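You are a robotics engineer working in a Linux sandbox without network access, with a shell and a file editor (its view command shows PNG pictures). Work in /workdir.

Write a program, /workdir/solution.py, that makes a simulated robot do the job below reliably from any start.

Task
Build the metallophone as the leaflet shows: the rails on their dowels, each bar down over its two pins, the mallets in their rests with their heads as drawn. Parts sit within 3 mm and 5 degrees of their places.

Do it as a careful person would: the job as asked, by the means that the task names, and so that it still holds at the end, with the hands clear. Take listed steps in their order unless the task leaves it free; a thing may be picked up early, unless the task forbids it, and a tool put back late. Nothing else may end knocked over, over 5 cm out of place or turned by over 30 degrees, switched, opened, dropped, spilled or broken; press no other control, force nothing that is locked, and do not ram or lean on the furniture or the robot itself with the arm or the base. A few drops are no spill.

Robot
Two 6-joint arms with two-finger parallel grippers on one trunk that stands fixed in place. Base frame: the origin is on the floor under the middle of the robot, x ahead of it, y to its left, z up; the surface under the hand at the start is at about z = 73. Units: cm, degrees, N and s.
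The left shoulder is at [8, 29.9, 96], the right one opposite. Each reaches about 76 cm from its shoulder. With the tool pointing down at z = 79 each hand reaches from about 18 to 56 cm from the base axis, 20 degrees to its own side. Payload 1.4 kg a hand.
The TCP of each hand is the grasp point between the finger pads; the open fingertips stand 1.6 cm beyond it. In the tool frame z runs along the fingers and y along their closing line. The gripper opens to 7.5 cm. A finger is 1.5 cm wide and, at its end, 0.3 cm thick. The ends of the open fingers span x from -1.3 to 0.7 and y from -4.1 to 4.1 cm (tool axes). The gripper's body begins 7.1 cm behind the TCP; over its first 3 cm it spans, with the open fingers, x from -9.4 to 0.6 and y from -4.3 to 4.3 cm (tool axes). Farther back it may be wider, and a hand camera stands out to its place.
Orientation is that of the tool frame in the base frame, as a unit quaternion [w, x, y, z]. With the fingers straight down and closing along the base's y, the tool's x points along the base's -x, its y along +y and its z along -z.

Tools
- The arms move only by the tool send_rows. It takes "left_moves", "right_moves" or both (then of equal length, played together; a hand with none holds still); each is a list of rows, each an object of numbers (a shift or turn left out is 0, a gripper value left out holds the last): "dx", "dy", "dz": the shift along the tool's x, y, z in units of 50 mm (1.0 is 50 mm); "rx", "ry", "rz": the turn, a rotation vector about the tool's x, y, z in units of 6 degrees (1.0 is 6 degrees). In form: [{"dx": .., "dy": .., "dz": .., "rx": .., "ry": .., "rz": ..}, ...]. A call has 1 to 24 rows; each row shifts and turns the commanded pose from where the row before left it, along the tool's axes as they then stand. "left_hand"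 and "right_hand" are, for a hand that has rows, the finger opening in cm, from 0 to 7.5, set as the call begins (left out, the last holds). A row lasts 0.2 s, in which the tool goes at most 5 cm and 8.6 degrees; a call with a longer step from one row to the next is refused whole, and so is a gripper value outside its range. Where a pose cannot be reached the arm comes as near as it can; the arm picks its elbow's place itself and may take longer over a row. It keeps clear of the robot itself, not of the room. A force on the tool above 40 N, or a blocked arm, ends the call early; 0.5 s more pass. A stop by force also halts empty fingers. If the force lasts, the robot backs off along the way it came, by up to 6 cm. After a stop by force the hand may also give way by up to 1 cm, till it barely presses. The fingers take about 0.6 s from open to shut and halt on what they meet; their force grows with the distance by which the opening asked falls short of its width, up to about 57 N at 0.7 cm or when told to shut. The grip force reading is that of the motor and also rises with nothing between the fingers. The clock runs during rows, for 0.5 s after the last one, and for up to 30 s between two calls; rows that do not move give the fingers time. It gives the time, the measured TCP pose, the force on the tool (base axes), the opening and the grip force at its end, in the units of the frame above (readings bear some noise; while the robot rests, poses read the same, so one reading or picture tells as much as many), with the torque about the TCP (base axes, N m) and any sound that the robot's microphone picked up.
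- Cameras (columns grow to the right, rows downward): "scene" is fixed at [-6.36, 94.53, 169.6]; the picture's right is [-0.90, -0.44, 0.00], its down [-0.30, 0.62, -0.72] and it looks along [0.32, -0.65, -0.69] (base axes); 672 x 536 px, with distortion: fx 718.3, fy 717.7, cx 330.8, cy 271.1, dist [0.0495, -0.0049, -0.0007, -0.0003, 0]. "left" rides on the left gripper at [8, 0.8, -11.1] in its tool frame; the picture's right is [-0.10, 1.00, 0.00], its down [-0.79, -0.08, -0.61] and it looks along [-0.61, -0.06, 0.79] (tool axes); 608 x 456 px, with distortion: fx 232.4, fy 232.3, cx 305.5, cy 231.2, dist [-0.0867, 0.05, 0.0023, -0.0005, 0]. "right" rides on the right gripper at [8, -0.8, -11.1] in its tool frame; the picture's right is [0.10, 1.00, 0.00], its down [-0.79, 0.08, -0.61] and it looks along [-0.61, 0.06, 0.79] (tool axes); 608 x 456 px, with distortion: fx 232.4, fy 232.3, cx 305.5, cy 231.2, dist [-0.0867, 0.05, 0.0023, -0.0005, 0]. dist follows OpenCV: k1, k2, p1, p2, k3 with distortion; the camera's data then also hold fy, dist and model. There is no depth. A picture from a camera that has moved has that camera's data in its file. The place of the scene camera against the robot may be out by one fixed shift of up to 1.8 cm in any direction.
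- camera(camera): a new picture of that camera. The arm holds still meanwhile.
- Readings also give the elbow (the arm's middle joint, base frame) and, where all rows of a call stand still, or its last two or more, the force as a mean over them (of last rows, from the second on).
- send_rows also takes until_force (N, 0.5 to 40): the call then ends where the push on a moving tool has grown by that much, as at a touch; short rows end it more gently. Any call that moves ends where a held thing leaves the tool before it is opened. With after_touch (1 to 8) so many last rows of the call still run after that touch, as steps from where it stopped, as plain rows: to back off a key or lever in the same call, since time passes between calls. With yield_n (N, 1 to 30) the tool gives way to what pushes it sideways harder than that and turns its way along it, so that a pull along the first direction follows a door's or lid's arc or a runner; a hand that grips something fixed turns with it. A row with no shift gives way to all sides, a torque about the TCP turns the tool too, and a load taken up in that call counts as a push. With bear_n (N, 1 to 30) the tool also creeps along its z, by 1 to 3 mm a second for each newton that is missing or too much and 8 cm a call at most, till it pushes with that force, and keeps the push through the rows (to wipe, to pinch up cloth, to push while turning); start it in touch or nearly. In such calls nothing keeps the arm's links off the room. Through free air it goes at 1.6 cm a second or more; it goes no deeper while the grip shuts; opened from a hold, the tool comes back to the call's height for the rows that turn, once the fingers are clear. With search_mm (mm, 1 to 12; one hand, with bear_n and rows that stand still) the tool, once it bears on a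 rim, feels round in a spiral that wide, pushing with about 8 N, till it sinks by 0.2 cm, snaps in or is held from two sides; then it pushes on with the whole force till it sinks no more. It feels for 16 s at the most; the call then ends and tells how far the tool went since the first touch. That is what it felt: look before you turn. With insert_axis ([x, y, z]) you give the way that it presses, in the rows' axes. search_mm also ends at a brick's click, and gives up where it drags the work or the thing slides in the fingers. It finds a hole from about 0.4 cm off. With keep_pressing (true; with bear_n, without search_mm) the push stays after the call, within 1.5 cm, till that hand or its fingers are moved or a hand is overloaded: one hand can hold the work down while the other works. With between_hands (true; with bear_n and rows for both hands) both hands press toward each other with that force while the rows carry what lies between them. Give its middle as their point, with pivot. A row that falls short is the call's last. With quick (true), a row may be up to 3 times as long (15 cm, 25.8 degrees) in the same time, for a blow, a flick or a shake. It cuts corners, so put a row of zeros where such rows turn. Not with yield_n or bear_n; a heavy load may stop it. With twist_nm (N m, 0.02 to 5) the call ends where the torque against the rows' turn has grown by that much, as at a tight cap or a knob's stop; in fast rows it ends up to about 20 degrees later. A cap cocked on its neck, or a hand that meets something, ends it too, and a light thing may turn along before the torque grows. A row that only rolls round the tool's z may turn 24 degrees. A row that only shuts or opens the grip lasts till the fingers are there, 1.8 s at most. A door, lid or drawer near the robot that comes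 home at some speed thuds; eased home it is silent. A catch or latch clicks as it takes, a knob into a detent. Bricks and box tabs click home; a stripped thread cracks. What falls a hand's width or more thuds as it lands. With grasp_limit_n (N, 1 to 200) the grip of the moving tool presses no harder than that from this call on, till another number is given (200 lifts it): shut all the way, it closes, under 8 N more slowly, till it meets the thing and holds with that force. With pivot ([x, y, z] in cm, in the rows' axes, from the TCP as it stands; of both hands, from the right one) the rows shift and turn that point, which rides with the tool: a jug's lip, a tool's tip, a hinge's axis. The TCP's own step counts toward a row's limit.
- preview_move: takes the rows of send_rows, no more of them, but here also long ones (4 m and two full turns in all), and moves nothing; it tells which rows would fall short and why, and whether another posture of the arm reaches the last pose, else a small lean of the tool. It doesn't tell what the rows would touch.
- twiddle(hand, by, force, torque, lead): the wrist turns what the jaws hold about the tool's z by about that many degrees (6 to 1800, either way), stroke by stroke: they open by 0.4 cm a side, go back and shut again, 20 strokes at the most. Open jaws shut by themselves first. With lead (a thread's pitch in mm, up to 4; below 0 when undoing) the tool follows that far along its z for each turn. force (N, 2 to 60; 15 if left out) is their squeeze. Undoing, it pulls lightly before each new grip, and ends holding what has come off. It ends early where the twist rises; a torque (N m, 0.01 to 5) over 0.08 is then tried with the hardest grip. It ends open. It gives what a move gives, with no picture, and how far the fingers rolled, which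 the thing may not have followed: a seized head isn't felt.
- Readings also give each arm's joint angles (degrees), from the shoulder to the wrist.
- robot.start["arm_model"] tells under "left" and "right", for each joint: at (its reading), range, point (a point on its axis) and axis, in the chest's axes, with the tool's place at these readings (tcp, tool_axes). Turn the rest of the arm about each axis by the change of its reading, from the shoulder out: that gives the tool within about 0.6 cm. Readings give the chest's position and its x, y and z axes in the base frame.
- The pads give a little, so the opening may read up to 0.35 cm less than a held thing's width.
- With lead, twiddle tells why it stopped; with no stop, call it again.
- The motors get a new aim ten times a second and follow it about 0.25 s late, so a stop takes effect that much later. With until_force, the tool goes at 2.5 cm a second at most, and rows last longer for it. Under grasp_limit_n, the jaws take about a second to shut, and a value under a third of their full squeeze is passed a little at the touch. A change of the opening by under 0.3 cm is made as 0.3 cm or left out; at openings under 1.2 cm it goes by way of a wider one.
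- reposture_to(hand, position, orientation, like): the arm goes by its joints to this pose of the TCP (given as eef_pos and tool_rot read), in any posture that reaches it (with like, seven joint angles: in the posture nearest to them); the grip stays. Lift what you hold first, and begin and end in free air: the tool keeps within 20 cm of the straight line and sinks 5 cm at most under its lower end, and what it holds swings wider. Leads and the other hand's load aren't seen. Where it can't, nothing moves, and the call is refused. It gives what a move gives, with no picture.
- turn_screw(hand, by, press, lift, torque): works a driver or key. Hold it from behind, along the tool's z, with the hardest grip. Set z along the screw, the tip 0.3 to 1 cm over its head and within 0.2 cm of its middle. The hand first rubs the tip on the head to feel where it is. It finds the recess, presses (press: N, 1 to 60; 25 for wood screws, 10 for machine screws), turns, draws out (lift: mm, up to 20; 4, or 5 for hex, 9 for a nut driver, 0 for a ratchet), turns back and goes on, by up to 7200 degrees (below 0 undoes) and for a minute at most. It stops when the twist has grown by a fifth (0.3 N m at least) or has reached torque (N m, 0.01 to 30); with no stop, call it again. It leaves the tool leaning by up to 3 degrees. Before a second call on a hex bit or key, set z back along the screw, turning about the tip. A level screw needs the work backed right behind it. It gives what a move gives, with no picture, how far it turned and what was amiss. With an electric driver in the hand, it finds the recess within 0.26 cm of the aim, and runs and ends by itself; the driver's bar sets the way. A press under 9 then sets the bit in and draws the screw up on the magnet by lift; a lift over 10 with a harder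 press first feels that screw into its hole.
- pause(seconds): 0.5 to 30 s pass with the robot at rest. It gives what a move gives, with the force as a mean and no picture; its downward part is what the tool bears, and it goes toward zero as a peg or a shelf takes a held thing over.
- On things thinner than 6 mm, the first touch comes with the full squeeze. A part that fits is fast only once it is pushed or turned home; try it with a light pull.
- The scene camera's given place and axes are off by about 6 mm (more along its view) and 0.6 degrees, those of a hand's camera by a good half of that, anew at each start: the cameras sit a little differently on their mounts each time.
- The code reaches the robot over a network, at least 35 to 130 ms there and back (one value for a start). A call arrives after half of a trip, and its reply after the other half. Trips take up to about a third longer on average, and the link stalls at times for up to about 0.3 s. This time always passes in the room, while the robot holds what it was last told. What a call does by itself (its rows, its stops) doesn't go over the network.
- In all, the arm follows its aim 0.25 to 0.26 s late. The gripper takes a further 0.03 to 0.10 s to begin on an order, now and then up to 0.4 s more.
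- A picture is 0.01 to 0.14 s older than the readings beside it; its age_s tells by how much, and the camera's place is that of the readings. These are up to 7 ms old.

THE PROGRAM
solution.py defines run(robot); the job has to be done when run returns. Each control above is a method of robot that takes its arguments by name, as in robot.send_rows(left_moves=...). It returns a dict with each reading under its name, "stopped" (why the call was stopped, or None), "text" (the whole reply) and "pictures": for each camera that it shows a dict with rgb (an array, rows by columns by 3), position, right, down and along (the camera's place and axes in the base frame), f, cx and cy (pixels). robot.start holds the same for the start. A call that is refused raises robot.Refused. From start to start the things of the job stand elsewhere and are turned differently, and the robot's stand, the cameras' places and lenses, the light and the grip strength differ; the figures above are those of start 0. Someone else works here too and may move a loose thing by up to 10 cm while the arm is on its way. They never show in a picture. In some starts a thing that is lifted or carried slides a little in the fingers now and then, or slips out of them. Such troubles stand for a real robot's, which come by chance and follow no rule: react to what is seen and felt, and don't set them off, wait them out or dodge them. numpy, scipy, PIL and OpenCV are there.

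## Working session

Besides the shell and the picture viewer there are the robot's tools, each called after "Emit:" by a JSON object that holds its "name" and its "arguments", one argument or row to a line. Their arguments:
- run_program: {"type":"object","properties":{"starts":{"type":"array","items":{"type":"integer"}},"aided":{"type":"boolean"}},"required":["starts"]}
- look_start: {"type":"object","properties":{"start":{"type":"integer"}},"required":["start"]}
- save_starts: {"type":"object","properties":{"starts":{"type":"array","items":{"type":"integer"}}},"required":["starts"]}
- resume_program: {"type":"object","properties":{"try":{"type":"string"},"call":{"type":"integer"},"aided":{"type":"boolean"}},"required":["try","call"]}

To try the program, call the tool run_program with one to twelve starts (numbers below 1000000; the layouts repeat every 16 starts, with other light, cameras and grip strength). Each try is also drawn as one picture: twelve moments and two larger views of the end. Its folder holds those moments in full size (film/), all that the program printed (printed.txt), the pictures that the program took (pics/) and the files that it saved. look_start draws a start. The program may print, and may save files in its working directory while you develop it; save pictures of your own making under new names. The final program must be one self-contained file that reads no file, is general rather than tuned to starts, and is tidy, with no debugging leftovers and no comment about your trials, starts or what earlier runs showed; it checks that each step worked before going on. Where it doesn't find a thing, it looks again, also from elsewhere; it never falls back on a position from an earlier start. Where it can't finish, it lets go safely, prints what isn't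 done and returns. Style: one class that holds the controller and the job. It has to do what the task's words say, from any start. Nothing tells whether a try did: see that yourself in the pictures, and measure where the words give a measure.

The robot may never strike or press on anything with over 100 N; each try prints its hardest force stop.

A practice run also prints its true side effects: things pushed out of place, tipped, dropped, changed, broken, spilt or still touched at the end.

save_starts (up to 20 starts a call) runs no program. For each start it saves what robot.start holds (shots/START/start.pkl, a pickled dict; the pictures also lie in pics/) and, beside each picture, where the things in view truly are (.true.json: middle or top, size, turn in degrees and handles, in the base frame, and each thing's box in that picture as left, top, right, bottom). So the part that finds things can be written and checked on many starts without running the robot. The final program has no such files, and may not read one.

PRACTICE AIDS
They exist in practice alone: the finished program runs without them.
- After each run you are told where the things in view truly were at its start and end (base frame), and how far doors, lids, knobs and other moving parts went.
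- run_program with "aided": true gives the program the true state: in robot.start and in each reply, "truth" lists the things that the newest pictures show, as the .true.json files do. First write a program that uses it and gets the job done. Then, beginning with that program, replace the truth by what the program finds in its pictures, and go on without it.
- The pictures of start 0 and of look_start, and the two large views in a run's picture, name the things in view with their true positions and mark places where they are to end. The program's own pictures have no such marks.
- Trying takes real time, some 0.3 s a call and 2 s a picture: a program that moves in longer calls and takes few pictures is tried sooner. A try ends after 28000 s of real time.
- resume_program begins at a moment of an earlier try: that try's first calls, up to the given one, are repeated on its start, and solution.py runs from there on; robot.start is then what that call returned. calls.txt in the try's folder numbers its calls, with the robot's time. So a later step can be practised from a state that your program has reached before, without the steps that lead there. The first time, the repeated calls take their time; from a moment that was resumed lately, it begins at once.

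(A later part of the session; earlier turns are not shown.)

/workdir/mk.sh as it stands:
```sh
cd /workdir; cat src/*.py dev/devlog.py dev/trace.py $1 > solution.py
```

```bash
cd /workdir && cat src/e_control.py
```

```text
# ---------------------------------------------------------------- the controller and the job

PALETTE = [TABLE, BOARD, WOOD, DARK, (98, 62, 25), (53, 33, 14), FELT, HEAD, (235, 228, 210),
           *BAR_COLOURS.values()]
STOPOVER_COST = 8
FRICTION = np.array([0.17, 0.45, 0.35, 0.4, 0.25, 0.25])     # degrees by which each joint trails its aim


class Metallophone:
    def __init__(self, robot):
        self.robot = robot
        self.arms = [SimpleNamespace(hand=hand, mount=camera_mount(hand), joints=None, way=0.0, moments=[],
                                     calibration=0, arrivals=0, parked=True, load=None, grip=None)
                     for hand in SIDES]
        self.take_in(robot.start)
        for arm in self.arms:
            arm.sent = arm.read
        self.board, self.box = make_board(), make_box()
        self.board.pose = np.eye(4)
        self.rails = [make_rail('rail') for _ in range(2)]
        self.bars = [make_bar(index, name) for index, name in enumerate(BAR_COLOURS)]
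        self.mallets = [make_mallet('mallet') for _ in range(2)]
        self.parts = self.rails + self.bars + self.mallets
        self.hindrances = {}
        self.anchor = np.eye(4)         # the board's frame in the base frame

    # ---- readings, and what they truly mean

    def take_in(self, reply):
        for arm in self.arms:
            w, *xyz = reply[arm.hand + '_tool_rot']
            arm.read = frame(Rotation.from_quat([*xyz, w]).as_matrix(), reply[arm.hand + '_eef_pos'])
            arm.opening = reply[arm.hand + '_width']
            angles, side = reply[arm.hand + '_joint angles'], SIDES[arm.hand]
            coarse = np.array([-side * angles[0], angles[1], angles[3], angles[4], side * (angles[5] - 90),
                               -side * angles[6]])
            fine = joints_at(arm.hand, arm.read)
            joints = fine if np.abs(fine - coarse).max() < 2 else coarse
            arm.way += 0 if arm.joints is None else np.abs(joints - arm.joints).sum()
            arm.joints = joints

    def moment(self, arm, joints, **more):
        by_joint, by_base = error_sources(arm.hand, joints)
        return SimpleNamespace(joints=joints, way=arm.way, by_joint=by_joint, by_base=by_base, **more)

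    def learn(self, arm, tool, cover):
        """Notes where a picture showed the tool to be, and fits the errors of the readings anew."""
        noise = cover + spread(0.01, 0.02)
        arm.moments = arm.moments[-80:] + [self.moment(arm, arm.joints, read=arm.read, tool=tool, noise=noise)]
        if sum(len(other.moments) for other in self.arms) <= 8:
            self.settle_anchor()
        for other in self.arms:
            if other.moments:
                kernel = error_kernel(other.moments, other.moments)
                for i, moment in enumerate(other.moments):
                    kernel[6 * i:6 * i + 6, 6 * i:6 * i + 6] += moment.noise
                other.precision = inv(kernel)
                other.weights = other.precision @ np.concatenate(
                    [twist(inv(m.read) @ self.anchor @ m.tool) for m in other.moments])

    def settle_anchor(self):
        """Puts the board, level, where the readings agree best with the pictures."""
        star = np.vstack([np.eye(3), -np.eye(3)]) * 8
        moments = [moment for arm in self.arms for moment in arm.moments]
        seen, told = (np.vstack([apply(getattr(m, key), star) for m in moments]) for key in ('tool', 'read'))
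        a, b = ((points - points.mean(0))[:, :2] @ (1, 1j) for points in (seen, told))
        self.anchor = shift(*told.mean(0)) @ turn(z=np.angle(np.vdot(a, b), deg=True)) @ shift(*-seen.mean(0))

    def reading_error(self, arm, joints):
        """The motion from the tool's pose as read to its true pose at these joints, and its covariance."""
        here = [self.moment(arm, joints)]
        if not arm.moments:
            return np.eye(4), error_kernel(here, here)
        link = error_kernel(here, arm.moments)
        return motion(link @ arm.weights), error_kernel(here, here) - link @ arm.precision @ link.T

    def tool(self, arm):
        return inv(self.anchor) @ arm.read @ self.reading_error(arm, arm.joints)[0]

    def aim(self, arm, tool):
        """The joints that truly bring the tool to this pose; nan beyond reach."""
        joints = arm.joints
        for _ in range(3):
            found = joints_at(arm.hand, self.anchor @ tool @ inv(self.reading_error(arm, joints)[0]))
            if np.isnan(found).any():
                found[1:4] = (70, 25, 85)
                joints, found = found, np.full(6, np.nan)
            else:
                joints = found
        return found

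    # ---- moving

    def play(self, arm, poses, opening=None, rest=0, **options):
        """Sends the tool through these poses (as read, one for each row). Tells whether it got there."""
        rows = []
        for pose in poses:
            whole = twist(inv(arm.sent) @ pose)
            count = int(max(norm(whole[:3]) / 4.8, norm(whole[3:]) / np.radians(8.3))) + 1
            marks = [motion(whole * i / count) for i in range(count + 1)]
            for a, b in zip(marks, marks[1:]):
                step = twist(inv(a) @ b) / np.repeat([5, np.radians(6)], 3)
                rows.append(dict(zip(('dx', 'dy', 'dz', 'rx', 'ry', 'rz'), step.tolist())))
            arm.sent = pose
        rows += [{}] * rest
        if opening is not None:
            options[arm.hand + '_hand'] = float(opening)
        for first in range(0, len(rows), 24):
            reply = self.robot.send_rows(**{arm.hand + '_moves': rows[first:first + 24]}, **options)
            self.take_in(reply)
            if reply['stopped'] or 'out of reach' in reply['text']:
                arm.sent = arm.read
                return False
        return True

    def sweep(self, arm, start, end, pace):
        """Poses that lead from the joints start to the joints end, eased at both ends: the tool turns
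        as the joints do, and goes straight as far as the arm's reach lets it."""
        a, b = tool_at(arm.hand, start), tool_at(arm.hand, end)
        count = int(1.5 * max(norm(b[:3, 3] - a[:3, 3]) / pace, np.abs(end - start).max() / 8)) + 1
        poses = []
        for share in 0.5 - 0.5 * np.cos(np.pi * np.arange(1, count + 1) / count):
            swung = tool_at(arm.hand, start + share * (end - start))
            straight = frame(swung[:3, :3], a[:3, 3] + share * (b[:3, 3] - a[:3, 3]))
            fits = leeway(joints_at(arm.hand, straight)) > min(1, leeway(start), leeway(end))
            poses.append(straight if fits else swung)
        return poses

    def asked(self, arm):
        """The joints that the arm was last told to take."""
        joints = joints_at(arm.hand, arm.sent)
        return arm.joints if np.isnan(joints).any() else joints

    def go(self, arm, tools, pace=3.5, **options):
        """Moves the tool through these true poses. Tells whether it got there."""
        joints = [self.asked(arm)] + [self.aim(arm, tool) for tool in tools]
        if (leeway(np.array(joints[1:])) < -1).any():
            return False
        arm.arrivals = 0
        return self.play(arm, [pose for a, b in zip(joints, joints[1:]) for pose in self.sweep(arm, a, b, pace)],
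                         **options)

    def come_down(self, arm, tool, **options):
        """Comes down to this true pose from above. Each joint arrives from a known side, so that its
        friction and play can be allowed for; what is still amiss is made up for the next time."""
        end = self.aim(arm, tool)
        travel = end - self.aim(arm, shift(z=1) @ tool)
        if np.isnan(travel).any() or leeway(end) < -1:
            return False
        if not arm.arrivals:
            arm.sides = np.where(travel > -0.03, 1, -1)
        lead = arm.sides * np.maximum(arm.sides * travel + FRICTION, 2 * FRICTION + 0.4)
        poses = [tool_at(arm.hand, end + arm.sides * FRICTION - share * lead) for share in (1, 1, 0.65, 0.3, 0.1, 0)]
        if not self.play(arm, poses, rest=1, **options):
            return False
        arm.arrivals += 1
        amiss = twist(inv(tool_at(arm.hand, end)) @ arm.read)
        if norm(amiss[:3]) < 1.5:
            arm.sent = arm.sent @ motion(max(0.85 / arm.arrivals, 0.35) * amiss)
        return True

    def sink(self, arm, depth, pace=0.25, circling=0.0, **options):
        """Goes on straight down (or up) from where the tool stands, in small circles if asked."""
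        tool, start = self.tool(arm), self.asked(arm)
        travel = self.aim(arm, shift(z=-depth) @ tool) - self.aim(arm, tool)
        if np.isnan(travel).any():
            return False
        count = 20 if circling else int(abs(depth) / pace) + 1
        poses = []
        for row in range(1, count + 1):
            radius = circling * min(1, row / 3, (count - row) / 5)
            poses.append(shift(radius * np.cos(row * np.pi / 4), radius * np.sin(row * np.pi / 4))
                         @ tool_at(arm.hand, start + travel * row / count))
        return self.play(arm, poses, rest=1, **options)

    def within_reach(self, arm, tool):
        """This pose, leant about the TCP and drawn in as far as the arm needs to hold it with ease."""
        outward = unit(np.r_[(tool[:3, 3] - apply(inv(self.anchor), (6, 30 * SIDES[arm.hand], 96)))[:2], 0])
        for step in range(16):
            lean = turn(*2 * step * np.cross(outward, (0, 0, 1)))
            eased = frame((lean @ tool)[:3, :3], tool[:3, 3] - 0.15 * step * outward)
            if leeway(self.aim(arm, eased)) > 2:
                return eased
        return tool

    def bulk(self, arm):
        """Points on the hand and on what it holds, in the tool's frame."""
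        points = hand_points(arm.opening)
        return np.vstack([points, placed(arm.grip, load_points(arm.load))]) if arm.load else points

    def off_platform(self, tool, points):
        """The room between these points, which ride with the tool, and the platform under the arms."""
        return room(placed(self.anchor @ tool, points), [PLATFORM])

    def in_view(self, arm, tool, points):
        """Whether the hand's camera sees these points past the platform."""
        eye = (self.anchor @ tool @ arm.mount)[:3, 3]
        depth = cast([PLATFORM], eye, apply(self.anchor, points) - eye)[0]
        return (depth > 1).all()

    def transfer(self, arm, tool, opening=None):
        """Goes up, across and down to this pose, no higher than it takes to clear what is in the way."""
        start, bulk, things = self.tool(arm), self.bulk(arm), self.standing()
        wanted = min(1.5, self.off_platform(start, bulk), self.off_platform(tool, bulk)) - 0.2
        for height in np.arange(3 if arm.load else 9, 18, 1.5):
            ends = [self.within_reach(arm, shift(z=max(0, height - placed(pose, bulk)[:, 2].min())) @ pose)
                    for pose in (start, tool)]
            joints = [self.aim(arm, pose) for pose in ends]
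            if np.isnan(joints).any():
                return False
            error = self.reading_error(arm, np.mean(joints, axis=0))[0]
            path = [inv(self.anchor) @ pose @ error for pose in self.sweep(arm, *joints, 3)]
            if all(room(placed(pose, bulk), things) > 1 and self.off_platform(pose, bulk) > wanted for pose in path):
                break
        if opening is not None and start[2, 3] < ends[0][2, 3] - 1:
            if not self.go(arm, ends[:1]):
                return False
            ends = ends[1:]
        return self.go(arm, ends + [tool], pace=2.5 if arm.load else 4, opening=opening, rest=1)

    def travel(self, arm, tool, opening=None):
        """Gets the other hand out of the way, and takes this one to a pose."""
        for other in self.arms:
            if other is not arm:
                self.park(other)
        arm.parked = False
        return self.transfer(arm, tool, opening)

    def park(self, arm):
        """Takes the hand up and aside."""
        if not arm.parked:
            away = inv(self.anchor) @ shift(26, 40 * SIDES[arm.hand], 98) @ turn(y=-10) @ DOWN
            arm.parked = self.transfer(arm, away)

    # ---- looking

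    def standing(self, *but):
        """The things whose places are known, less these and what the hands hold."""
        but += tuple(arm.load for arm in self.arms)
        return [thing for thing in [self.board, self.box] + self.parts
                if thing.pose is not None and not any(thing is other for other in but)]

    def picture(self, arm):
        tool = self.tool(arm)
        view = make_view(self.robot.camera(camera=arm.hand)['pictures'][arm.hand], None)
        if arm.opening > WIDEST - 0.2 and arm.calibration < 0.85:
            self.calibrate(arm, view)
        view.pose = tool @ arm.mount
        view.carried = [posed(arm.load, tool @ arm.grip)] if arm.load else []
        view.hidden = hand_shadow(view, tool, arm.opening) | platform_shadow(view, self.anchor @ view.pose)
        return view

    def locate(self, arm, view, things, slack=0.0):
        """Finds from these things where the camera truly stood. Tells whether that worked."""
        tool = view.pose @ inv(arm.mount)
        doubt = 1.5 * self.reading_error(arm, arm.joints)[1] + spread(0.1 + slack, 0.2 + slack)
        fit = view.fit = match_things(view, things, view.carried, tool, doubt)
        if not fit or fit.met.sum() < 80:
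            return False
        fixed = fit.met[fit.edges.owner < 2]
        if fit.score < 0.6 and (fixed.sum() < 80 or fixed.mean() < 0.58):
            return False
        view.pose = inv(fit.move) @ view.pose
        self.learn(arm, view.pose @ inv(arm.mount), fit.cover)
        return True

    def follow_box(self, view, things, cm, degrees):
        """Fits the box, with what is seated on it, within this doubt. Tells whether it is seen there."""
        built = [thing for thing in things if thing is self.box or thing.seated]
        others = [thing for thing in things if thing is not self.box and not thing.seated] + view.carried
        doubt = spread(np.array([cm, cm, 0.001]), np.array([0.001, 0.001, degrees]))
        fit = view.box = match_things(view, built, others, self.box.pose, doubt)
        if not fit or fit.met.sum() < 100:
            return False
        if fit.score > 0.58:
            for thing in [self.box] + [part for part in self.parts if part.seated]:
                thing.pose = fit.move @ thing.pose
        return fit.score > 0.58

    def orient(self, arm, view, *but):
        """Finds where the camera stood, and where the box stands, which may have been moved."""
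        things = self.standing(*but)
        located = self.locate(arm, view, things)
        if not (located and self.follow_box(view, things, 0.05, 0.15)):
            if len(outline(view, [self.box], things).points) > 150:
                any(self.follow_box(view, things, cm, degrees) for cm, degrees in ((0.5, 1.5), (3, 5)))
        return located or any(self.locate(arm, view, things, slack) for slack in (0.2, 1))

    def look(self, arm, *but):
        """A picture whose camera's true place is known, or None."""
        view = self.picture(arm)
        return view if self.orient(arm, view, *but) else None

    def calibrate(self, arm, view):
        """Finds from the outlines of the open fingers how the camera sits on the hand."""
        own = SimpleNamespace(**{**vars(view), 'pose': camera_mount(arm.hand), 'hidden': view.hidden & False})
        fit = match(own, lambda move: finger_edges(move, arm.opening), own.pose,
                    spread(np.array([0.25, 0.25, 0.45]), 0.2))
        if fit and fit.score > max(arm.calibration, 0.5):
            mount = inv(fit.move) @ own.pose
            for moment in arm.moments:
                moment.tool = moment.tool @ arm.mount @ inv(mount)
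            arm.mount, arm.calibration = mount, fit.score

    def find_board(self, arm, view):
        """Searches a picture for the board, and sets the board's frame by it."""
        view.pose = arm.read @ arm.mount
        rgb, seen = plan_view(view, (0, -70), (90, 140), 73.9, 1.0)
        evidence = seen * (2 * likeness(rgb, BOARD, [TABLE, HEAD, (60, 40, 28)]) - 1)
        for _, x, y, yaw in best_fits(evidence, (0, -70), 1.0, oblong(17, 39, 3), 52, np.arange(-40, 41, 4), 3):
            self.anchor = level(x, y, 73.9, yaw)
            view.pose = self.tool(arm) @ arm.mount
            if self.locate(arm, view, [self.board, self.box], slack=1.0):
                return True
        return False

    def survey(self):
        """Finds the board, and on it as many of the parts as the first pictures show."""
        self.box.pose = shift(5.8)
        for x, y, pitch in ((26, 18, 20), (30, 14, 5), (22, 30, 30), (34, 25, 25)):
            for arm in self.arms:
                joints = joints_at(arm.hand, shift(x, y * SIDES[arm.hand], 103) @ turn(y=-pitch) @ DOWN)
                self.play(arm, self.sweep(arm, self.asked(arm), joints, 4), opening=WIDEST, rest=1)
                arm.parked = False
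            if any(self.find_board(arm, self.picture(arm)) for arm in self.arms):
                break
        else:
            return False
        for arm in self.arms:
            for x, y in ((-10, 15), (7, 25)):
                view = self.look_at(np.array([x, y * SIDES[arm.hand], 1]), arm, pitch=0)
                for part in self.parts if view else ():
                    if part.merit < 0.97:
                        self.spot(view, part, max(0.91, part.merit))
        return True

    def look_at(self, point, arm=None, pitch=10, yaw=0):
        """A picture of this point from above, by the arm that gets there most easily; or None."""
        choices, hand = [], hand_points(WIDEST)
        for arm, lean, swing in itertools.product([arm] if arm else self.arms, range(-30, 61, 10), range(-75, 76, 25)):
            tool = (shift(*point) @ turn(z=yaw + swing) @ turn(y=-lean) @ DOWN
                    @ shift(*np.array([7.8, 0, -25.9]) - arm.mount[:3, 3]))
            joints = joints_at(arm.hand, self.anchor @ tool)
            if (leeway(joints) > 3 and tool[2, 3] > 9 and not beyond_board(placed(tool, hand))
                    and self.off_platform(tool, hand) > 1.5):
                hidden = sum(not self.in_view(arm, tool, [point - (nearer, 0, 0)]) for nearer in (0, 3, 6))
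                choices.append((abs(lean - pitch) + 0.6 * abs(swing) + 0.2 * abs(joints[0]) + 25 * hidden, arm, tool))
        for _, arm, tool in sorted(choices, key=lambda choice: choice[0])[:2]:
            if self.travel(arm, self.within_reach(arm, tool), WIDEST):
                return self.look(arm)

    # ---- finding the parts

    def balanced(self, view):
        """The picture in the colours that the kit has in white light, going by the bare wood."""
        if not hasattr(view, 'gain'):
            points = grid(np.arange(-16, 17, 1.0), np.arange(-38, 39, 1.0), [0])
            points = points[in_sight(view, project(view, points))]
            colours = cast(self.standing(), view.pose[:3, 3], unit(points - view.pose[:3, 3]))[2]
            bare = (colours == BOARD).all(1) | (colours == WOOD).all(1)
            view.gain = 1 if bare.sum() < 20 else np.median(
                colours[bare] / (read(view.rgb, project(view, points[bare])[None])[0] + 1), axis=0)
        return SimpleNamespace(**{**vars(view), 'rgb': view.rgb * np.float32(view.gain)})

    def inspect(self, view, part, pose, doubt, pivot=None):
        """Fits a part to a picture near this pose, within the doubt about its own axes or the pivot's.
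        Gives the fit, with the pose found, or None."""
        fit = match_things(view, [posed(part, pose)], self.standing(part), pose if pivot is None else pivot, doubt)
        if fit:
            fit.pose = fit.move @ pose
            view.checks = getattr(view, 'checks', []) + [(part, fit)]
        return fit

    def colouring(self, view, part, pose):
        """How well a picture shows the part's colour at this pose (0 to 1); 0 if much of it is hidden."""
        if part.kind == 'mallet':
            points, colour = grid(np.linspace(8.7, 9.4, 4), np.linspace(-0.35, 0.35, 4), [0]), HEAD
        else:
            length, width, height, colour = part.patch
            points = grid(np.linspace(0.4 - length, length - 0.4, 30), (-0.6 * width, 0.6 * width), [height])
        points, eye = apply(pose, points), view.pose[:3, 3]
        pixels = project(view, points)
        shown = in_sight(view, pixels) & (cast(self.standing(part), eye, points - eye)[0] > 0.98)
        if shown.mean() < 0.7:
            return 0
        return likeness(read(self.balanced(view).rgb, pixels[None]), colour, PALETTE)[0, shown].mean()

    def candidates(self, view, part, height):
        """Places (x, y, yaw) in the plane at this height where a picture may show the part."""
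        corner, step = (-32, -54), 0.3
        rgb, seen = plan_view(self.balanced(view), corner, (62, 108), height, step)
        if part.kind == 'mallet':
            heads = best_fits(seen * likeness(rgb, HEAD, PALETTE), corner, step, oblong(0.8, 0.8, 0.8), 3, [0], 4)
            return [(*apply(level(x, y, 0, yaw), (-9.05, 0, 0))[:2], yaw) for score, x, y, _ in heads if score > 0.2
                    for yaw in shaft_directions(view, (x, y, height))]
        length, width, _, colour = part.patch
        found = best_fits(seen * likeness(rgb, colour, PALETTE), corner, step, oblong(length, width, 0.8), length + 2,
                          np.arange(0, 180, 3), 3)
        return [place for score, *place in found if score > 0.3]

    def spot(self, view, part, demand=0.91):
        """Searches a picture for a part, and notes its pose. Tells whether it is there."""
        eye, others = view.pose[:3, 3], self.standing(part)
        top = 0 if part.kind == 'mallet' else part.patch[2]
        twins = [other for other in others if other.name == part.name]
        for height in (1.4, 5):
            fits = []
            for x, y, yaw in self.candidates(view, part, height):
                ray = np.array([x, y, height]) - eye
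                for _ in range(3):
                    pose = lying(part, x, y, yaw, others)
                    x, y, _ = eye + ray * (pose[2, 3] + top - eye[2]) / ray[2]
                sight = np.r_[unit(ray) @ pose[:3, :3], 0, 0, 0]
                doubt = spread(np.array([0.6, 0.3, 0.1]), np.array([3, 3, 2.5])) + 0.5 * np.outer(sight, sight)
                fit = self.inspect(view, part, pose, doubt)
                if fit and not any(norm(fit.pose[:2, 3] - twin.pose[:2, 3]) < 1.5 for twin in twins):
                    fit.colour = self.colouring(view, part, fit.pose)
                    fit.merit = (fit.score + 0.2 * fit.colour) * (fit.colour > 0.3)
                    fits.append(fit)
            best = max(fits, key=lambda fit: fit.merit, default=None)
            if best and best.merit > demand:
                part.pose, part.merit = self.settled(view, part, best), best.merit
                return True
        return False

    def settled(self, view, part, fit):
        """The pose of a fit, set down on what is under it unless the picture speaks against that."""
        rest = lying(part, *fit.pose[:2, 3], heading(fit.pose), self.standing(part))
        resting = self.inspect(view, part, rest, spread(np.array([0.4, 0.4, 0.01]), np.array([0.05, 0.05, 1.5])))
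        pose = resting.pose if resting and resting.score > fit.score - 0.04 else fit.pose
        return pose @ turn(z=180 * (part.kind == 'bar' and uprightness(view, part, pose) < -0.08))

    def find(self, part, near):
        """Looks for a part, first around this point, then all over the board and beside it."""
        part.pose = None
        spots = grid((-10, 7), (-30, -10, 10, 30), [1])
        spots = list(spots[np.argsort(norm(spots[:, :2] - near[:2], axis=1))])
        looks = [(near, 10, 0), (near, 25, 40), (near, 25, -40)] + [(spot, 10, 0) for spot in spots]
        looks += [(spot * (2, 1.4, 1), 20, 0) for spot in spots]
        views = []
        for point, pitch, yaw in looks:
            views += filter(None, [self.look_at(np.r_[point[:2], 1], pitch=pitch, yaw=yaw)])
            if views and self.spot(views[-1], part):
                return True
        return any(self.spot(view, part, demand) for demand in (0.84, 0.76) for view in views)
```

```bash
cd /workdir && cat src/f_job.py; cat dev/trace.py dev/devlog.py
```

```text
    # ---- planning

    def places(self, part):
        """The free places of a part in the finished instrument: poses, each with a cost."""
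        if part.kind == 'bar':
            pins = [max(apply(rail.pose, [(side * part.station, 0, FELT_TOP) for side in (1, -1)]),
                        key=lambda pin: pin[1] * part.station) for rail in self.rails]
            pose = spanning(*sorted(pins, key=lambda pin: pin[0]))
            return [(pose, 0), (pose @ turn(z=180), 40)]
        if part.kind == 'rail':
            found = [(self.box.pose @ spanning(*np.c_[ends, [RAIL_SEAT] * 2]) @ turn(z=flip), 5 * near)
                     for near, ends in enumerate(DOWELS) for flip in (0, 180)]
        else:
            found = [(self.box.pose @ level(*rest) @ turn(x=roll), 0.02 * abs(roll))
                     for rest in RESTS for roll in range(-50, 51, 10)]
        taken = [other.pose for other in self.parts if other.seated and other is not part and other.kind == part.kind]
        return [(pose, cost) for pose, cost in found if all(norm(pose[:2, 3] - t[:2, 3]) > 1.5 for t in taken)]

    def stopovers(self, part):
        """Poses on the bare board, clear of everything else, in which a part can be put down."""
        rest, things, poses = lying(part, 0, 0, 0, [posed(self.board, shift(10))]), self.standing(part), []
        for x, y, yaw in grid(np.arange(-14, -5, 2), np.arange(-16, 17, 4), range(0, 360, 30)):
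            points = apply(level(x, y, 0.9, yaw), grid(np.linspace(-part.half, part.half, 25), (-1, 1), [0]))
            if points[:, 0].min() > -17 and room(np.c_[points, np.full(50, 0.8)], things) > 0:
                poses.append(level(x, y, 0, yaw) @ rest)
        return poses

    def strain(self, arm, tools):
        """Roughly what it costs the arm to hold these poses and to rise from them; inf beyond reach."""
        usual = np.mean([moment.joints for moment in arm.moments] or [arm.joints], axis=0)
        tools = tools @ inv(self.reading_error(arm, usual)[0])
        gap = np.minimum(*(leeway(joints_at(arm.hand, self.anchor @ shift(z=rise) @ tools)) for rise in (0, 4)))
        return np.where(gap > 0, 0.04 * np.maximum(0, 12 - gap) ** 2, np.inf)

    def hindrance(self, arm, part, pose, tool, opening, loosely=False):
        """What it costs to bring the hand down to a part at this pose; inf if it can't be done.
        Loosely, the hand may stay as much higher as its fingertips need to keep off the board."""
        key = (arm.hand, opening, tool.tobytes())
        if key not in self.hindrances:
            things, hand = self.standing(part) + [posed(part, pose)], placed(tool, hand_points(opening))
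            lift = max(0, -hand[:, 2].min()) * loosely
            gap = min(self.off_platform(shift(z=rise), hand) for rise in (0, 4))
            self.hindrances[key] = np.inf
            if (gap > -0.3 and all(room(hand + (0, 0, lift + rise, 0), things) > -0.05 for rise in (0, 1, 2.5))
                    and room(placed(shift(z=lift) @ tool, hand_points(part.width)), things[:-1]) > -0.05
                    and all(leeway(self.aim(arm, shift(z=rise) @ tool)) > 1.5 for rise in (0, 3.5))):
                hidden = not self.in_view(arm, tool, bearings(part, pose) - (0.7, 0, 0))
                self.hindrances[key] = 3 * beyond_board(hand) + 3 * lift + 5 * max(0, 1 - gap) + 30 * hidden
        return self.hindrances[key]

    def plan(self, part, start, ends, arms, ways, final=True):
        """The cheapest move of a part from start to one of the ends (pose, cost); None if there is none."""
        poses, tools = np.array([pose for pose, _ in ends]), np.array([way.tool for way in ways])
        held = arms[0].load is part and len(ways) == 1
        costs = np.full((len(arms), len(ways), len(ends)), np.inf)
        for a, arm in enumerate(arms):
            first = np.array([way.cost for way in ways]) + (0 if held else self.strain(arm, start @ tools))
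            able = np.isfinite(first)
            costs[a, able] = (first[able, None] + [cost for _, cost in ends]
                              + self.strain(arm, poses @ tools[able, None]))
        checked = set()
        while np.isfinite(costs.min()):
            a, w = np.unravel_index(costs.min(2).argmin(), costs.shape[:2])
            arm, way, e = arms[a], ways[w], costs[a, w].argmin()
            if not held and (a, w) not in checked:
                checked.add((a, w))
                costs[a, w] += self.hindrance(arm, part, start, start @ way.tool, part.width + 1.4)
            elif (a, w, e) not in checked:
                checked.add((a, w, e))
                costs[a, w, e] += self.hindrance(arm, part, poses[e], poses[e] @ way.tool, part.width + 0.9, not final)
            else:
                return SimpleNamespace(arm=arm, way=way, end=poses[e], number=e, cost=costs[a, w, e], final=final)

    def route(self, part, holder=None):
        """The next move of a part: to its place if that is cheap enough, else to a stopover from which it is."""
        self.hindrances = {}
        ways, places = ways_to_grasp(part), self.places(part)
        for way, missed in itertools.product(ways, part.missed):
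            way.cost += 8 * np.exp(-norm(twist(inv(missed) @ way.tool) * (1, 1, 1, 4, 4, 4)) ** 2 / 2)
        means = ([holder], [SimpleNamespace(tool=inv(holder.grip), cost=0)]) if holder else (self.arms, ways)
        direct = self.plan(part, part.pose, places, *means)
        if direct and direct.cost < STOPOVER_COST + 2:
            return direct
        ways = [way for way in ways if way.flush or part.kind != 'bar']
        poses, tools = np.array(self.stopovers(part)), np.array([way.tool for way in ways])
        onward = np.full(len(poses), np.inf)
        for arm in self.arms if len(poses) else ():
            last = (self.strain(arm, np.array([pose for pose, _ in places]) @ tools[:, None])
                    + [cost for _, cost in places]).min(1) + [way.cost for way in ways]
            onward = np.minimum(onward, (self.strain(arm, poses[:, None] @ tools) + last).min(1))
        checked = set()
        while np.isfinite(onward).any():
            usable = np.flatnonzero(onward < onward.min() + 15)
            move = self.plan(part, part.pose, list(zip(poses[usable], onward[usable] + STOPOVER_COST)), *means, False)
            if not move:
                onward[usable] = np.inf
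            elif direct and direct.cost <= move.cost:
                break
            elif usable[move.number] in checked:
                return move
            else:
                checked.add(usable[move.number])
                then = self.plan(part, move.end, places, self.arms, ways)
                onward[usable[move.number]] = then.cost if then else np.inf
        return direct

    # ---- handling

    def recheck(self, arm, part):
        """Looks whether a part lies where it was, or else in view, and notes its pose."""
        view = self.look(arm, part)
        if not view:
            return False
        fit = self.inspect(view, part, part.pose, spread(np.array([0.4, 0.3, 0.2]), np.array([3, 2, 2])))
        if fit and fit.score > 0.68:
            part.pose = self.settled(view, part, fit)
            return True
        return self.spot(view, part)

    def holding(self, arm):
        return arm.opening > max(arm.load.width - 0.6, 0.12)

    def watch(self, arm):
        """Looks at the part in the hand, and notes how it sits there. Tells whether that is seen."""
        part = arm.load
        if not self.holding(arm):
            return False
        view = self.picture(arm)
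        oriented = self.orient(arm, view)
        tool, best = view.pose @ inv(arm.mount), None
        for cm, degrees, enough in ((0.15, 1, 0.72), (0.6, 5, 0.6), (1.5, 18, 0)):
            doubt = spread(np.array([cm, 0.1, cm]), np.array([1 + degrees / 6, degrees, 1 + degrees / 12]))
            fit = self.inspect(view, part, tool @ arm.grip, doubt, tool @ shift(z=1))
            if fit and (not best or fit.score > best.score + 0.08 and fit.met.sum() > best.met.sum()):
                best = fit
            if best and best.score > enough:
                break
        if best and best.score > 0.45:
            arm.grip = inv(tool) @ best.pose
        part.pose = tool @ arm.grip
        return oriented and bool(best) and best.score > 0.45

    def pick(self, arm, part, way):
        """Takes hold of a part and lifts it. Tells whether it is in the hand."""
        planned = part.pose
        if not self.travel(arm, shift(z=4) @ planned @ way.tool, part.width + 1.4):
            return False
        for gap in (2, 1.4):
            if not self.recheck(arm, part):
                self.find(part, planned[:3, 3])
                return False
            if norm(bearings(part, part.pose) - bearings(part, planned), axis=1).max() > 0.6:
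                return False
            if not self.come_down(arm, shift(z=gap) @ part.pose @ way.tool):
                return False
        grasp = shift(z=-0.3 * way.flush) @ part.pose @ way.tool
        self.sink(arm, self.tool(arm)[2, 3] - grasp[2, 3])
        self.play(arm, [], opening=0, rest=4)
        if not -0.45 < arm.opening - part.width < 0.25:
            self.let_go(arm, part.width + 1.4)
            part.missed.append(way.tool)
            return False
        arm.load, arm.grip, part.seated = part, inv(way.tool), False
        self.sink(arm, -3, pace=0.5)
        self.watch(arm)
        return self.holding(arm)

    def let_go(self, arm, opening):
        """Opens the fingers this far and draws them up."""
        self.play(arm, [], opening=opening, rest=3)
        arm.load = None
        self.sink(arm, -3.5, pace=0.6)

    def offsets(self, part, goal):
        """How far to the side of its goal a part's worse end is, and how high its two ends are over it."""
        off = bearings(part, part.pose) - bearings(part, goal)
        return norm(off[:, :2], axis=1).max(), off[:, 2]

    def seat(self, arm, place):
        """Brings the part in the hand down into this place on the box. Tells whether it sits there."""
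        part = arm.load

        def above(gap):
            return shift(z=part.travel + gap) @ self.box.pose @ place @ inv(arm.grip)

        def press(depth, circling=0.0):
            self.sink(arm, depth, circling=circling)
            return self.watch(arm)

        if not (self.travel(arm, above(2)) and self.watch(arm)):
            return False
        for _ in range(4):
            for tries, gap in enumerate((0.9, 0.35, 0.35, 0.35, 0.35)):
                if not (self.come_down(arm, above(gap)) and self.watch(arm)):
                    return False
                aside, heights = self.offsets(part, self.box.pose @ place)
                if tries and aside < part.play + 0.02 * tries:
                    break
            for height in (part.travel - 0.75, -0.1)[part.travel < 1:]:
                if not press(heights.mean() - height):
                    return False
                aside, heights = self.offsets(part, self.box.pose @ place)
                if heights.max() > max(height, 0) + 0.35 and aside < 0.45:
                    if not press(0.1, circling=0.4):
                        return False
                    aside, heights = self.offsets(part, self.box.pose @ place)
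                if heights.max() > max(height, 0) + 0.35 or aside > 0.3:
                    break
            else:
                return True
            self.sink(arm, heights.min() - part.travel - 1.5, pace=0.4)
            if not self.watch(arm):
                return False
        return False

    def lay_down(self, arm, pose):
        """Sets the part in the hand down on the board. Tells whether it lies there."""
        if not self.travel(arm, shift(z=3.5) @ pose @ inv(arm.grip)):
            return False
        self.watch(arm)
        return (self.holding(arm) and self.come_down(arm, shift(z=1.6) @ pose @ inv(arm.grip))
                and self.sink(arm, placed(self.tool(arm), self.bulk(arm))[:, 2].min() + 0.1))

    def in_place(self, part):
        """Whether a part, as last seen, sits in one of its places."""
        return any(aside < 0.27 and np.abs(heights).max() < 0.3
                   for aside, heights in (self.offsets(part, goal) for goal, _ in self.places(part)))

    def confirm(self, view, part, place):
        """Looks for a part at this place on the box, and notes whether it sits there. Tells if it is seen."""
        goal = self.box.pose @ place
        free = view and self.inspect(view, part, goal, spread(np.array([0.3, 0.2, 0.3]), 2))
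        if not free or free.score < 0.55:
            return False
        flat = self.inspect(view, part, goal, spread(np.array([0.15, 0.1, 0.01]), np.array([0.05, 0.05, 0.7])))
        part.pose = flat.pose if flat and flat.score > free.score - 0.04 else free.pose
        part.seated = self.in_place(part)
        return True

    def deliver(self, arm):
        """Takes the part in the hand to its place, or to a stopover, and lets go of it there."""
        part = arm.load
        for _ in range(3):
            move = self.holding(arm) and self.route(part, arm)
            if not move:
                break
            place = inv(self.box.pose) @ move.end
            if self.seat(arm, place) if move.final else self.lay_down(arm, move.end):
                self.let_go(arm, part.width + 0.9)
                part.pose = move.end
                if not (move.final and self.confirm(self.look(arm, part), part, place) or self.recheck(arm, part)):
                    self.find(part, move.end[:3, 3])
                return
        self.abandon(arm)

    def abandon(self, arm):
        """Frees the hand, and finds the part again. If it is still held, it is set down on the board first."""
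        part = arm.load
        if self.holding(arm):
            ends = [(pose, 0.1 * norm(pose[:3, 3] - part.pose[:3, 3])) for pose in self.stopovers(part)]
            ways = [SimpleNamespace(tool=inv(arm.grip), cost=0)]
            move = ends and self.plan(part, part.pose, ends, [arm], ways, final=False)
            if not (move and self.lay_down(arm, move.end)) and self.holding(arm):
                self.sink(arm, placed(self.tool(arm), self.bulk(arm))[:, 2].min(), until_force=6)
        near = (self.tool(arm) @ arm.grip)[:3, 3]
        self.let_go(arm, part.width + 1.4)
        self.find(part, near)

    # ---- the job

    def install(self, part):
        """Keeps at one part till it sits in its place. Tells whether it does."""
        for _ in range(10):
            if part.pose is None and not self.find(part, np.zeros(3)):
                return False
            part.seated = part.seated or self.in_place(part)
            if part.seated:
                return True
            move = self.route(part)
            if not move:
                self.find(part, part.pose[:3, 3])
            elif self.pick(move.arm, part, move.way):
                self.deliver(move.arm)
            elif move.arm.load:
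                self.abandon(move.arm)
        return part.seated

    def build(self):
        if not self.survey():
            print('Not done: the work board was not found.')
            return
        self.parts[:2] = sorted(self.rails, key=lambda rail: 99 if rail.pose is None else -rail.pose[0, 3])
        all(self.install(part) for part in self.parts)
        for arm in self.arms:
            self.park(arm)
        missing = [part.name for part in self.parts if not part.seated]
        print('Not done: ' + ', '.join(missing) + '.' if missing else 'The metallophone is built.')


def run(robot):
    Metallophone(robot).build()


# ======== development only
import pickle,time,traceback
class Dev(Metallophone):
    def say(s,*a):print('%3d %4.0f'%(len(s.robot.log),s.robot.last['clock']),*a)
    def picture(s,arm):
        v=super().picture(arm);v.n=len(s.robot.log);v.checks=[];s.view=v;return v
    def locate(s,arm,view,things,slack=0.):
        before=view.pose;ok=super().locate(arm,view,things,slack);f=view.fit
        d=deg(twist(inv(before@inv(arm.mount))@view.pose@inv(arm.mount)))
        view.note='cam %.2f/%d d%.2f/%.1f'%(f.score,f.met.sum(),norm(d[:3]),norm(d[3:])) if f else 'cam none'
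        if not ok:s.say('   locate failed',arm.hand,view.note)
        view.things=things
        return ok
    def follow_box(s,view,things,cm,degrees):
        ok=super().follow_box(view,things,cm,degrees);f=view.box
        view.note=getattr(view,'note','')+(' box %.2f/%d %s'%(f.score,f.met.sum(),'%.1f,%.1f,%.1f'%(10*s.box.pose[0,3]-58,10*s.box.pose[1,3],heading(s.box.pose))) if f else ' box none')
        if cm>.1:s.say('   box hunt',cm,ok,view.note)
        return ok
    def snap(s):
        v=s.view
        if v.pose is None:return
        e=outline(v,getattr(v,'things',[s.board]),s.standing()+[a.load for a in s.arms if a.load])
        show(v,[(e.points,np.ones(9999))]+[(f.edges.points*0+apply(np.eye(4),f.edges.points),f.met*.0+(f.met>.5)) for p,f in v.checks[-1:]],'o%03d.jpg'%v.n)
    def chk(s):
        return ' '.join('%.2f'%f.score+('/%.2f'%f.colour if hasattr(f,'colour') else '') for p,f in s.view.checks[-3:])
    def watch(s,arm):
        g=arm.grip;ok=super().watch(arm);d=deg(twist(arm.grip@inv(g)));p=arm.load
        m=''
        if getattr(s,'goal',None) is not None:m='off '+str(((bearings(p,p.pose)-bearings(p,s.box.pose@s.goal))*10).ravel().round(1))
        s.say('  watch',ok,'w%.2f'%arm.opening,getattr(s.view,'note',''),s.chk(),'slip %.2f/%.1f'%(norm(arm.grip[:3,3]-g[:3,3]),norm(d[3:])),m,'F%.0f'%norm(s.robot.last[arm.hand+'_ft_force']));s.snap();return ok
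    def recheck(s,arm,part):
        b=part.pose;ok=super().recheck(arm,part)
        s.say('  recheck',ok,getattr(s.view,'note',''),s.chk(),deg(twist(inv(b)@part.pose)));s.snap();return ok
    def confirm(s,view,part,goal):
        ok=super().confirm(view,part,goal);s.say('  confirm',part.name,ok,part.seated,getattr(s.view,'note',''),s.chk(),((bearings(part,part.pose)-bearings(part,s.box.pose@goal))*10).ravel().round(1));s.snap();return ok
    def spot(s,view,part,*a):
        n=len(view.checks);ok=super().spot(view,part,*a)
        if ok:s.say('  spot',part.name,part.pose[:3,3],'%.0f'%heading(part.pose),'tilt %.0f'%np.degrees(np.arccos(min(1,part.pose[2,2]))),s.chk(),view.note,'up %.2f'%uprightness(view,part,part.pose) if part.kind=='bar' else '')
        return ok
    def find(s,part,near):
        s.say('FIND',part.name,near);ok=super().find(part,near);s.say(' found',ok);return ok
    def abandon(s,arm):
        s.say('ABANDON',arm.opening);return super().abandon(arm)
    def route(s,part,holder=None):
        t=time.process_time();m=super().route(part,holder)
        if m:
            T=part.pose@m.way.tool;E=m.end@m.way.tool;tilt=lambda T:np.degrees(np.arccos(-T[2,2]))
            s.say('ROUTE' if not holder else ' route',part.name,m.arm.hand,'final' if m.final else 'STOP %s %.0f'%(m.end[:3,3],heading(m.end)),'c%.0f t%.0f/%.0f l%.0f/%.0f'%(m.cost,tilt(T),tilt(E),leeway(s.aim(m.arm,T)),leeway(s.aim(m.arm,E))),'flush'*getattr(m.way,'flush',0),'%.0fs'%(time.process_time()-t))
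        else:s.say('ROUTE',part.name,'NONE','%.0fs'%(time.process_time()-t))
        return m
    def seat(s,arm,goal):
        s.goal=goal;ok=super().seat(arm,goal);s.goal=None
        if not ok:s.say(' SEAT FAILED')
        return ok
    def pick(s,arm,part,way):
        ok=super().pick(arm,part,way)
        if not ok:s.say(' PICK FAILED',arm.opening)
        return ok
    def sink(s,arm,depth,pace=.25,circling=0.,**o):
        if circling:s.say('  CIRCLE')
        return super().sink(arm,depth,pace,circling,**o)
    def travel(s,arm,tool,opening=None):
        ok=super().travel(arm,tool,opening)
        if not ok:s.say('  TRAVEL FAILED',tool[:3,3])
        return ok
def run(robot):
    robot=Spy(robot);s=Dev(robot)
    try:main(s)
    except Exception:traceback.print_exc();print(traceback.format_exc())
    finally:
        pickle.dump((robot.start,robot.log),open('log.pkl','wb'))
        print('calls',len(robot.log),'pictures',sum(k=='camera' for k,_,_ in robot.log),'clock',robot.last['clock'])
def main(s):s.build()
class Spy:
    """dev only: records calls"""
    def __init__(s,robot):s.r=robot;s.start=robot.start;s.Refused=robot.Refused;s.log=[];s.last=robot.start
    def __getattr__(s,k):
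        f=getattr(s.r,k)
        def call(**a):
            rep=f(**a);s.log.append((k,a,rep))
            if k!='camera':s.last=rep
            if rep.get('stopped') or 'out of reach' in rep['text']:print('   !!',len(s.log),rep.get('stopped'),rep['text'][:200].replace('\n',' '))
            return rep
        return call
def show(view,fits,name,z=2):
    im=cv2.resize(view.rgb.astype(np.uint8),None,fx=z,fy=z,interpolation=cv2.INTER_CUBIC)
    for f in fits:
        if f is None:continue
        for u,m in zip(project(view,f[0]),f[1]):
            cv2.circle(im,tuple(np.round((u+.5)*z-.5).astype(int)),1,(0,0,255) if m>.5 else (255,0,255),-1)
    cv2.imwrite(name,im[:,:,::-1])
np.set_printoptions(suppress=True,linewidth=200,precision=2)
def deg(t):return np.r_[t[:3],np.degrees(t[3:])]
```

```bash
cd /workdir && ./mk.sh && python3 -c "import solution"
```

```text
(no output)
```

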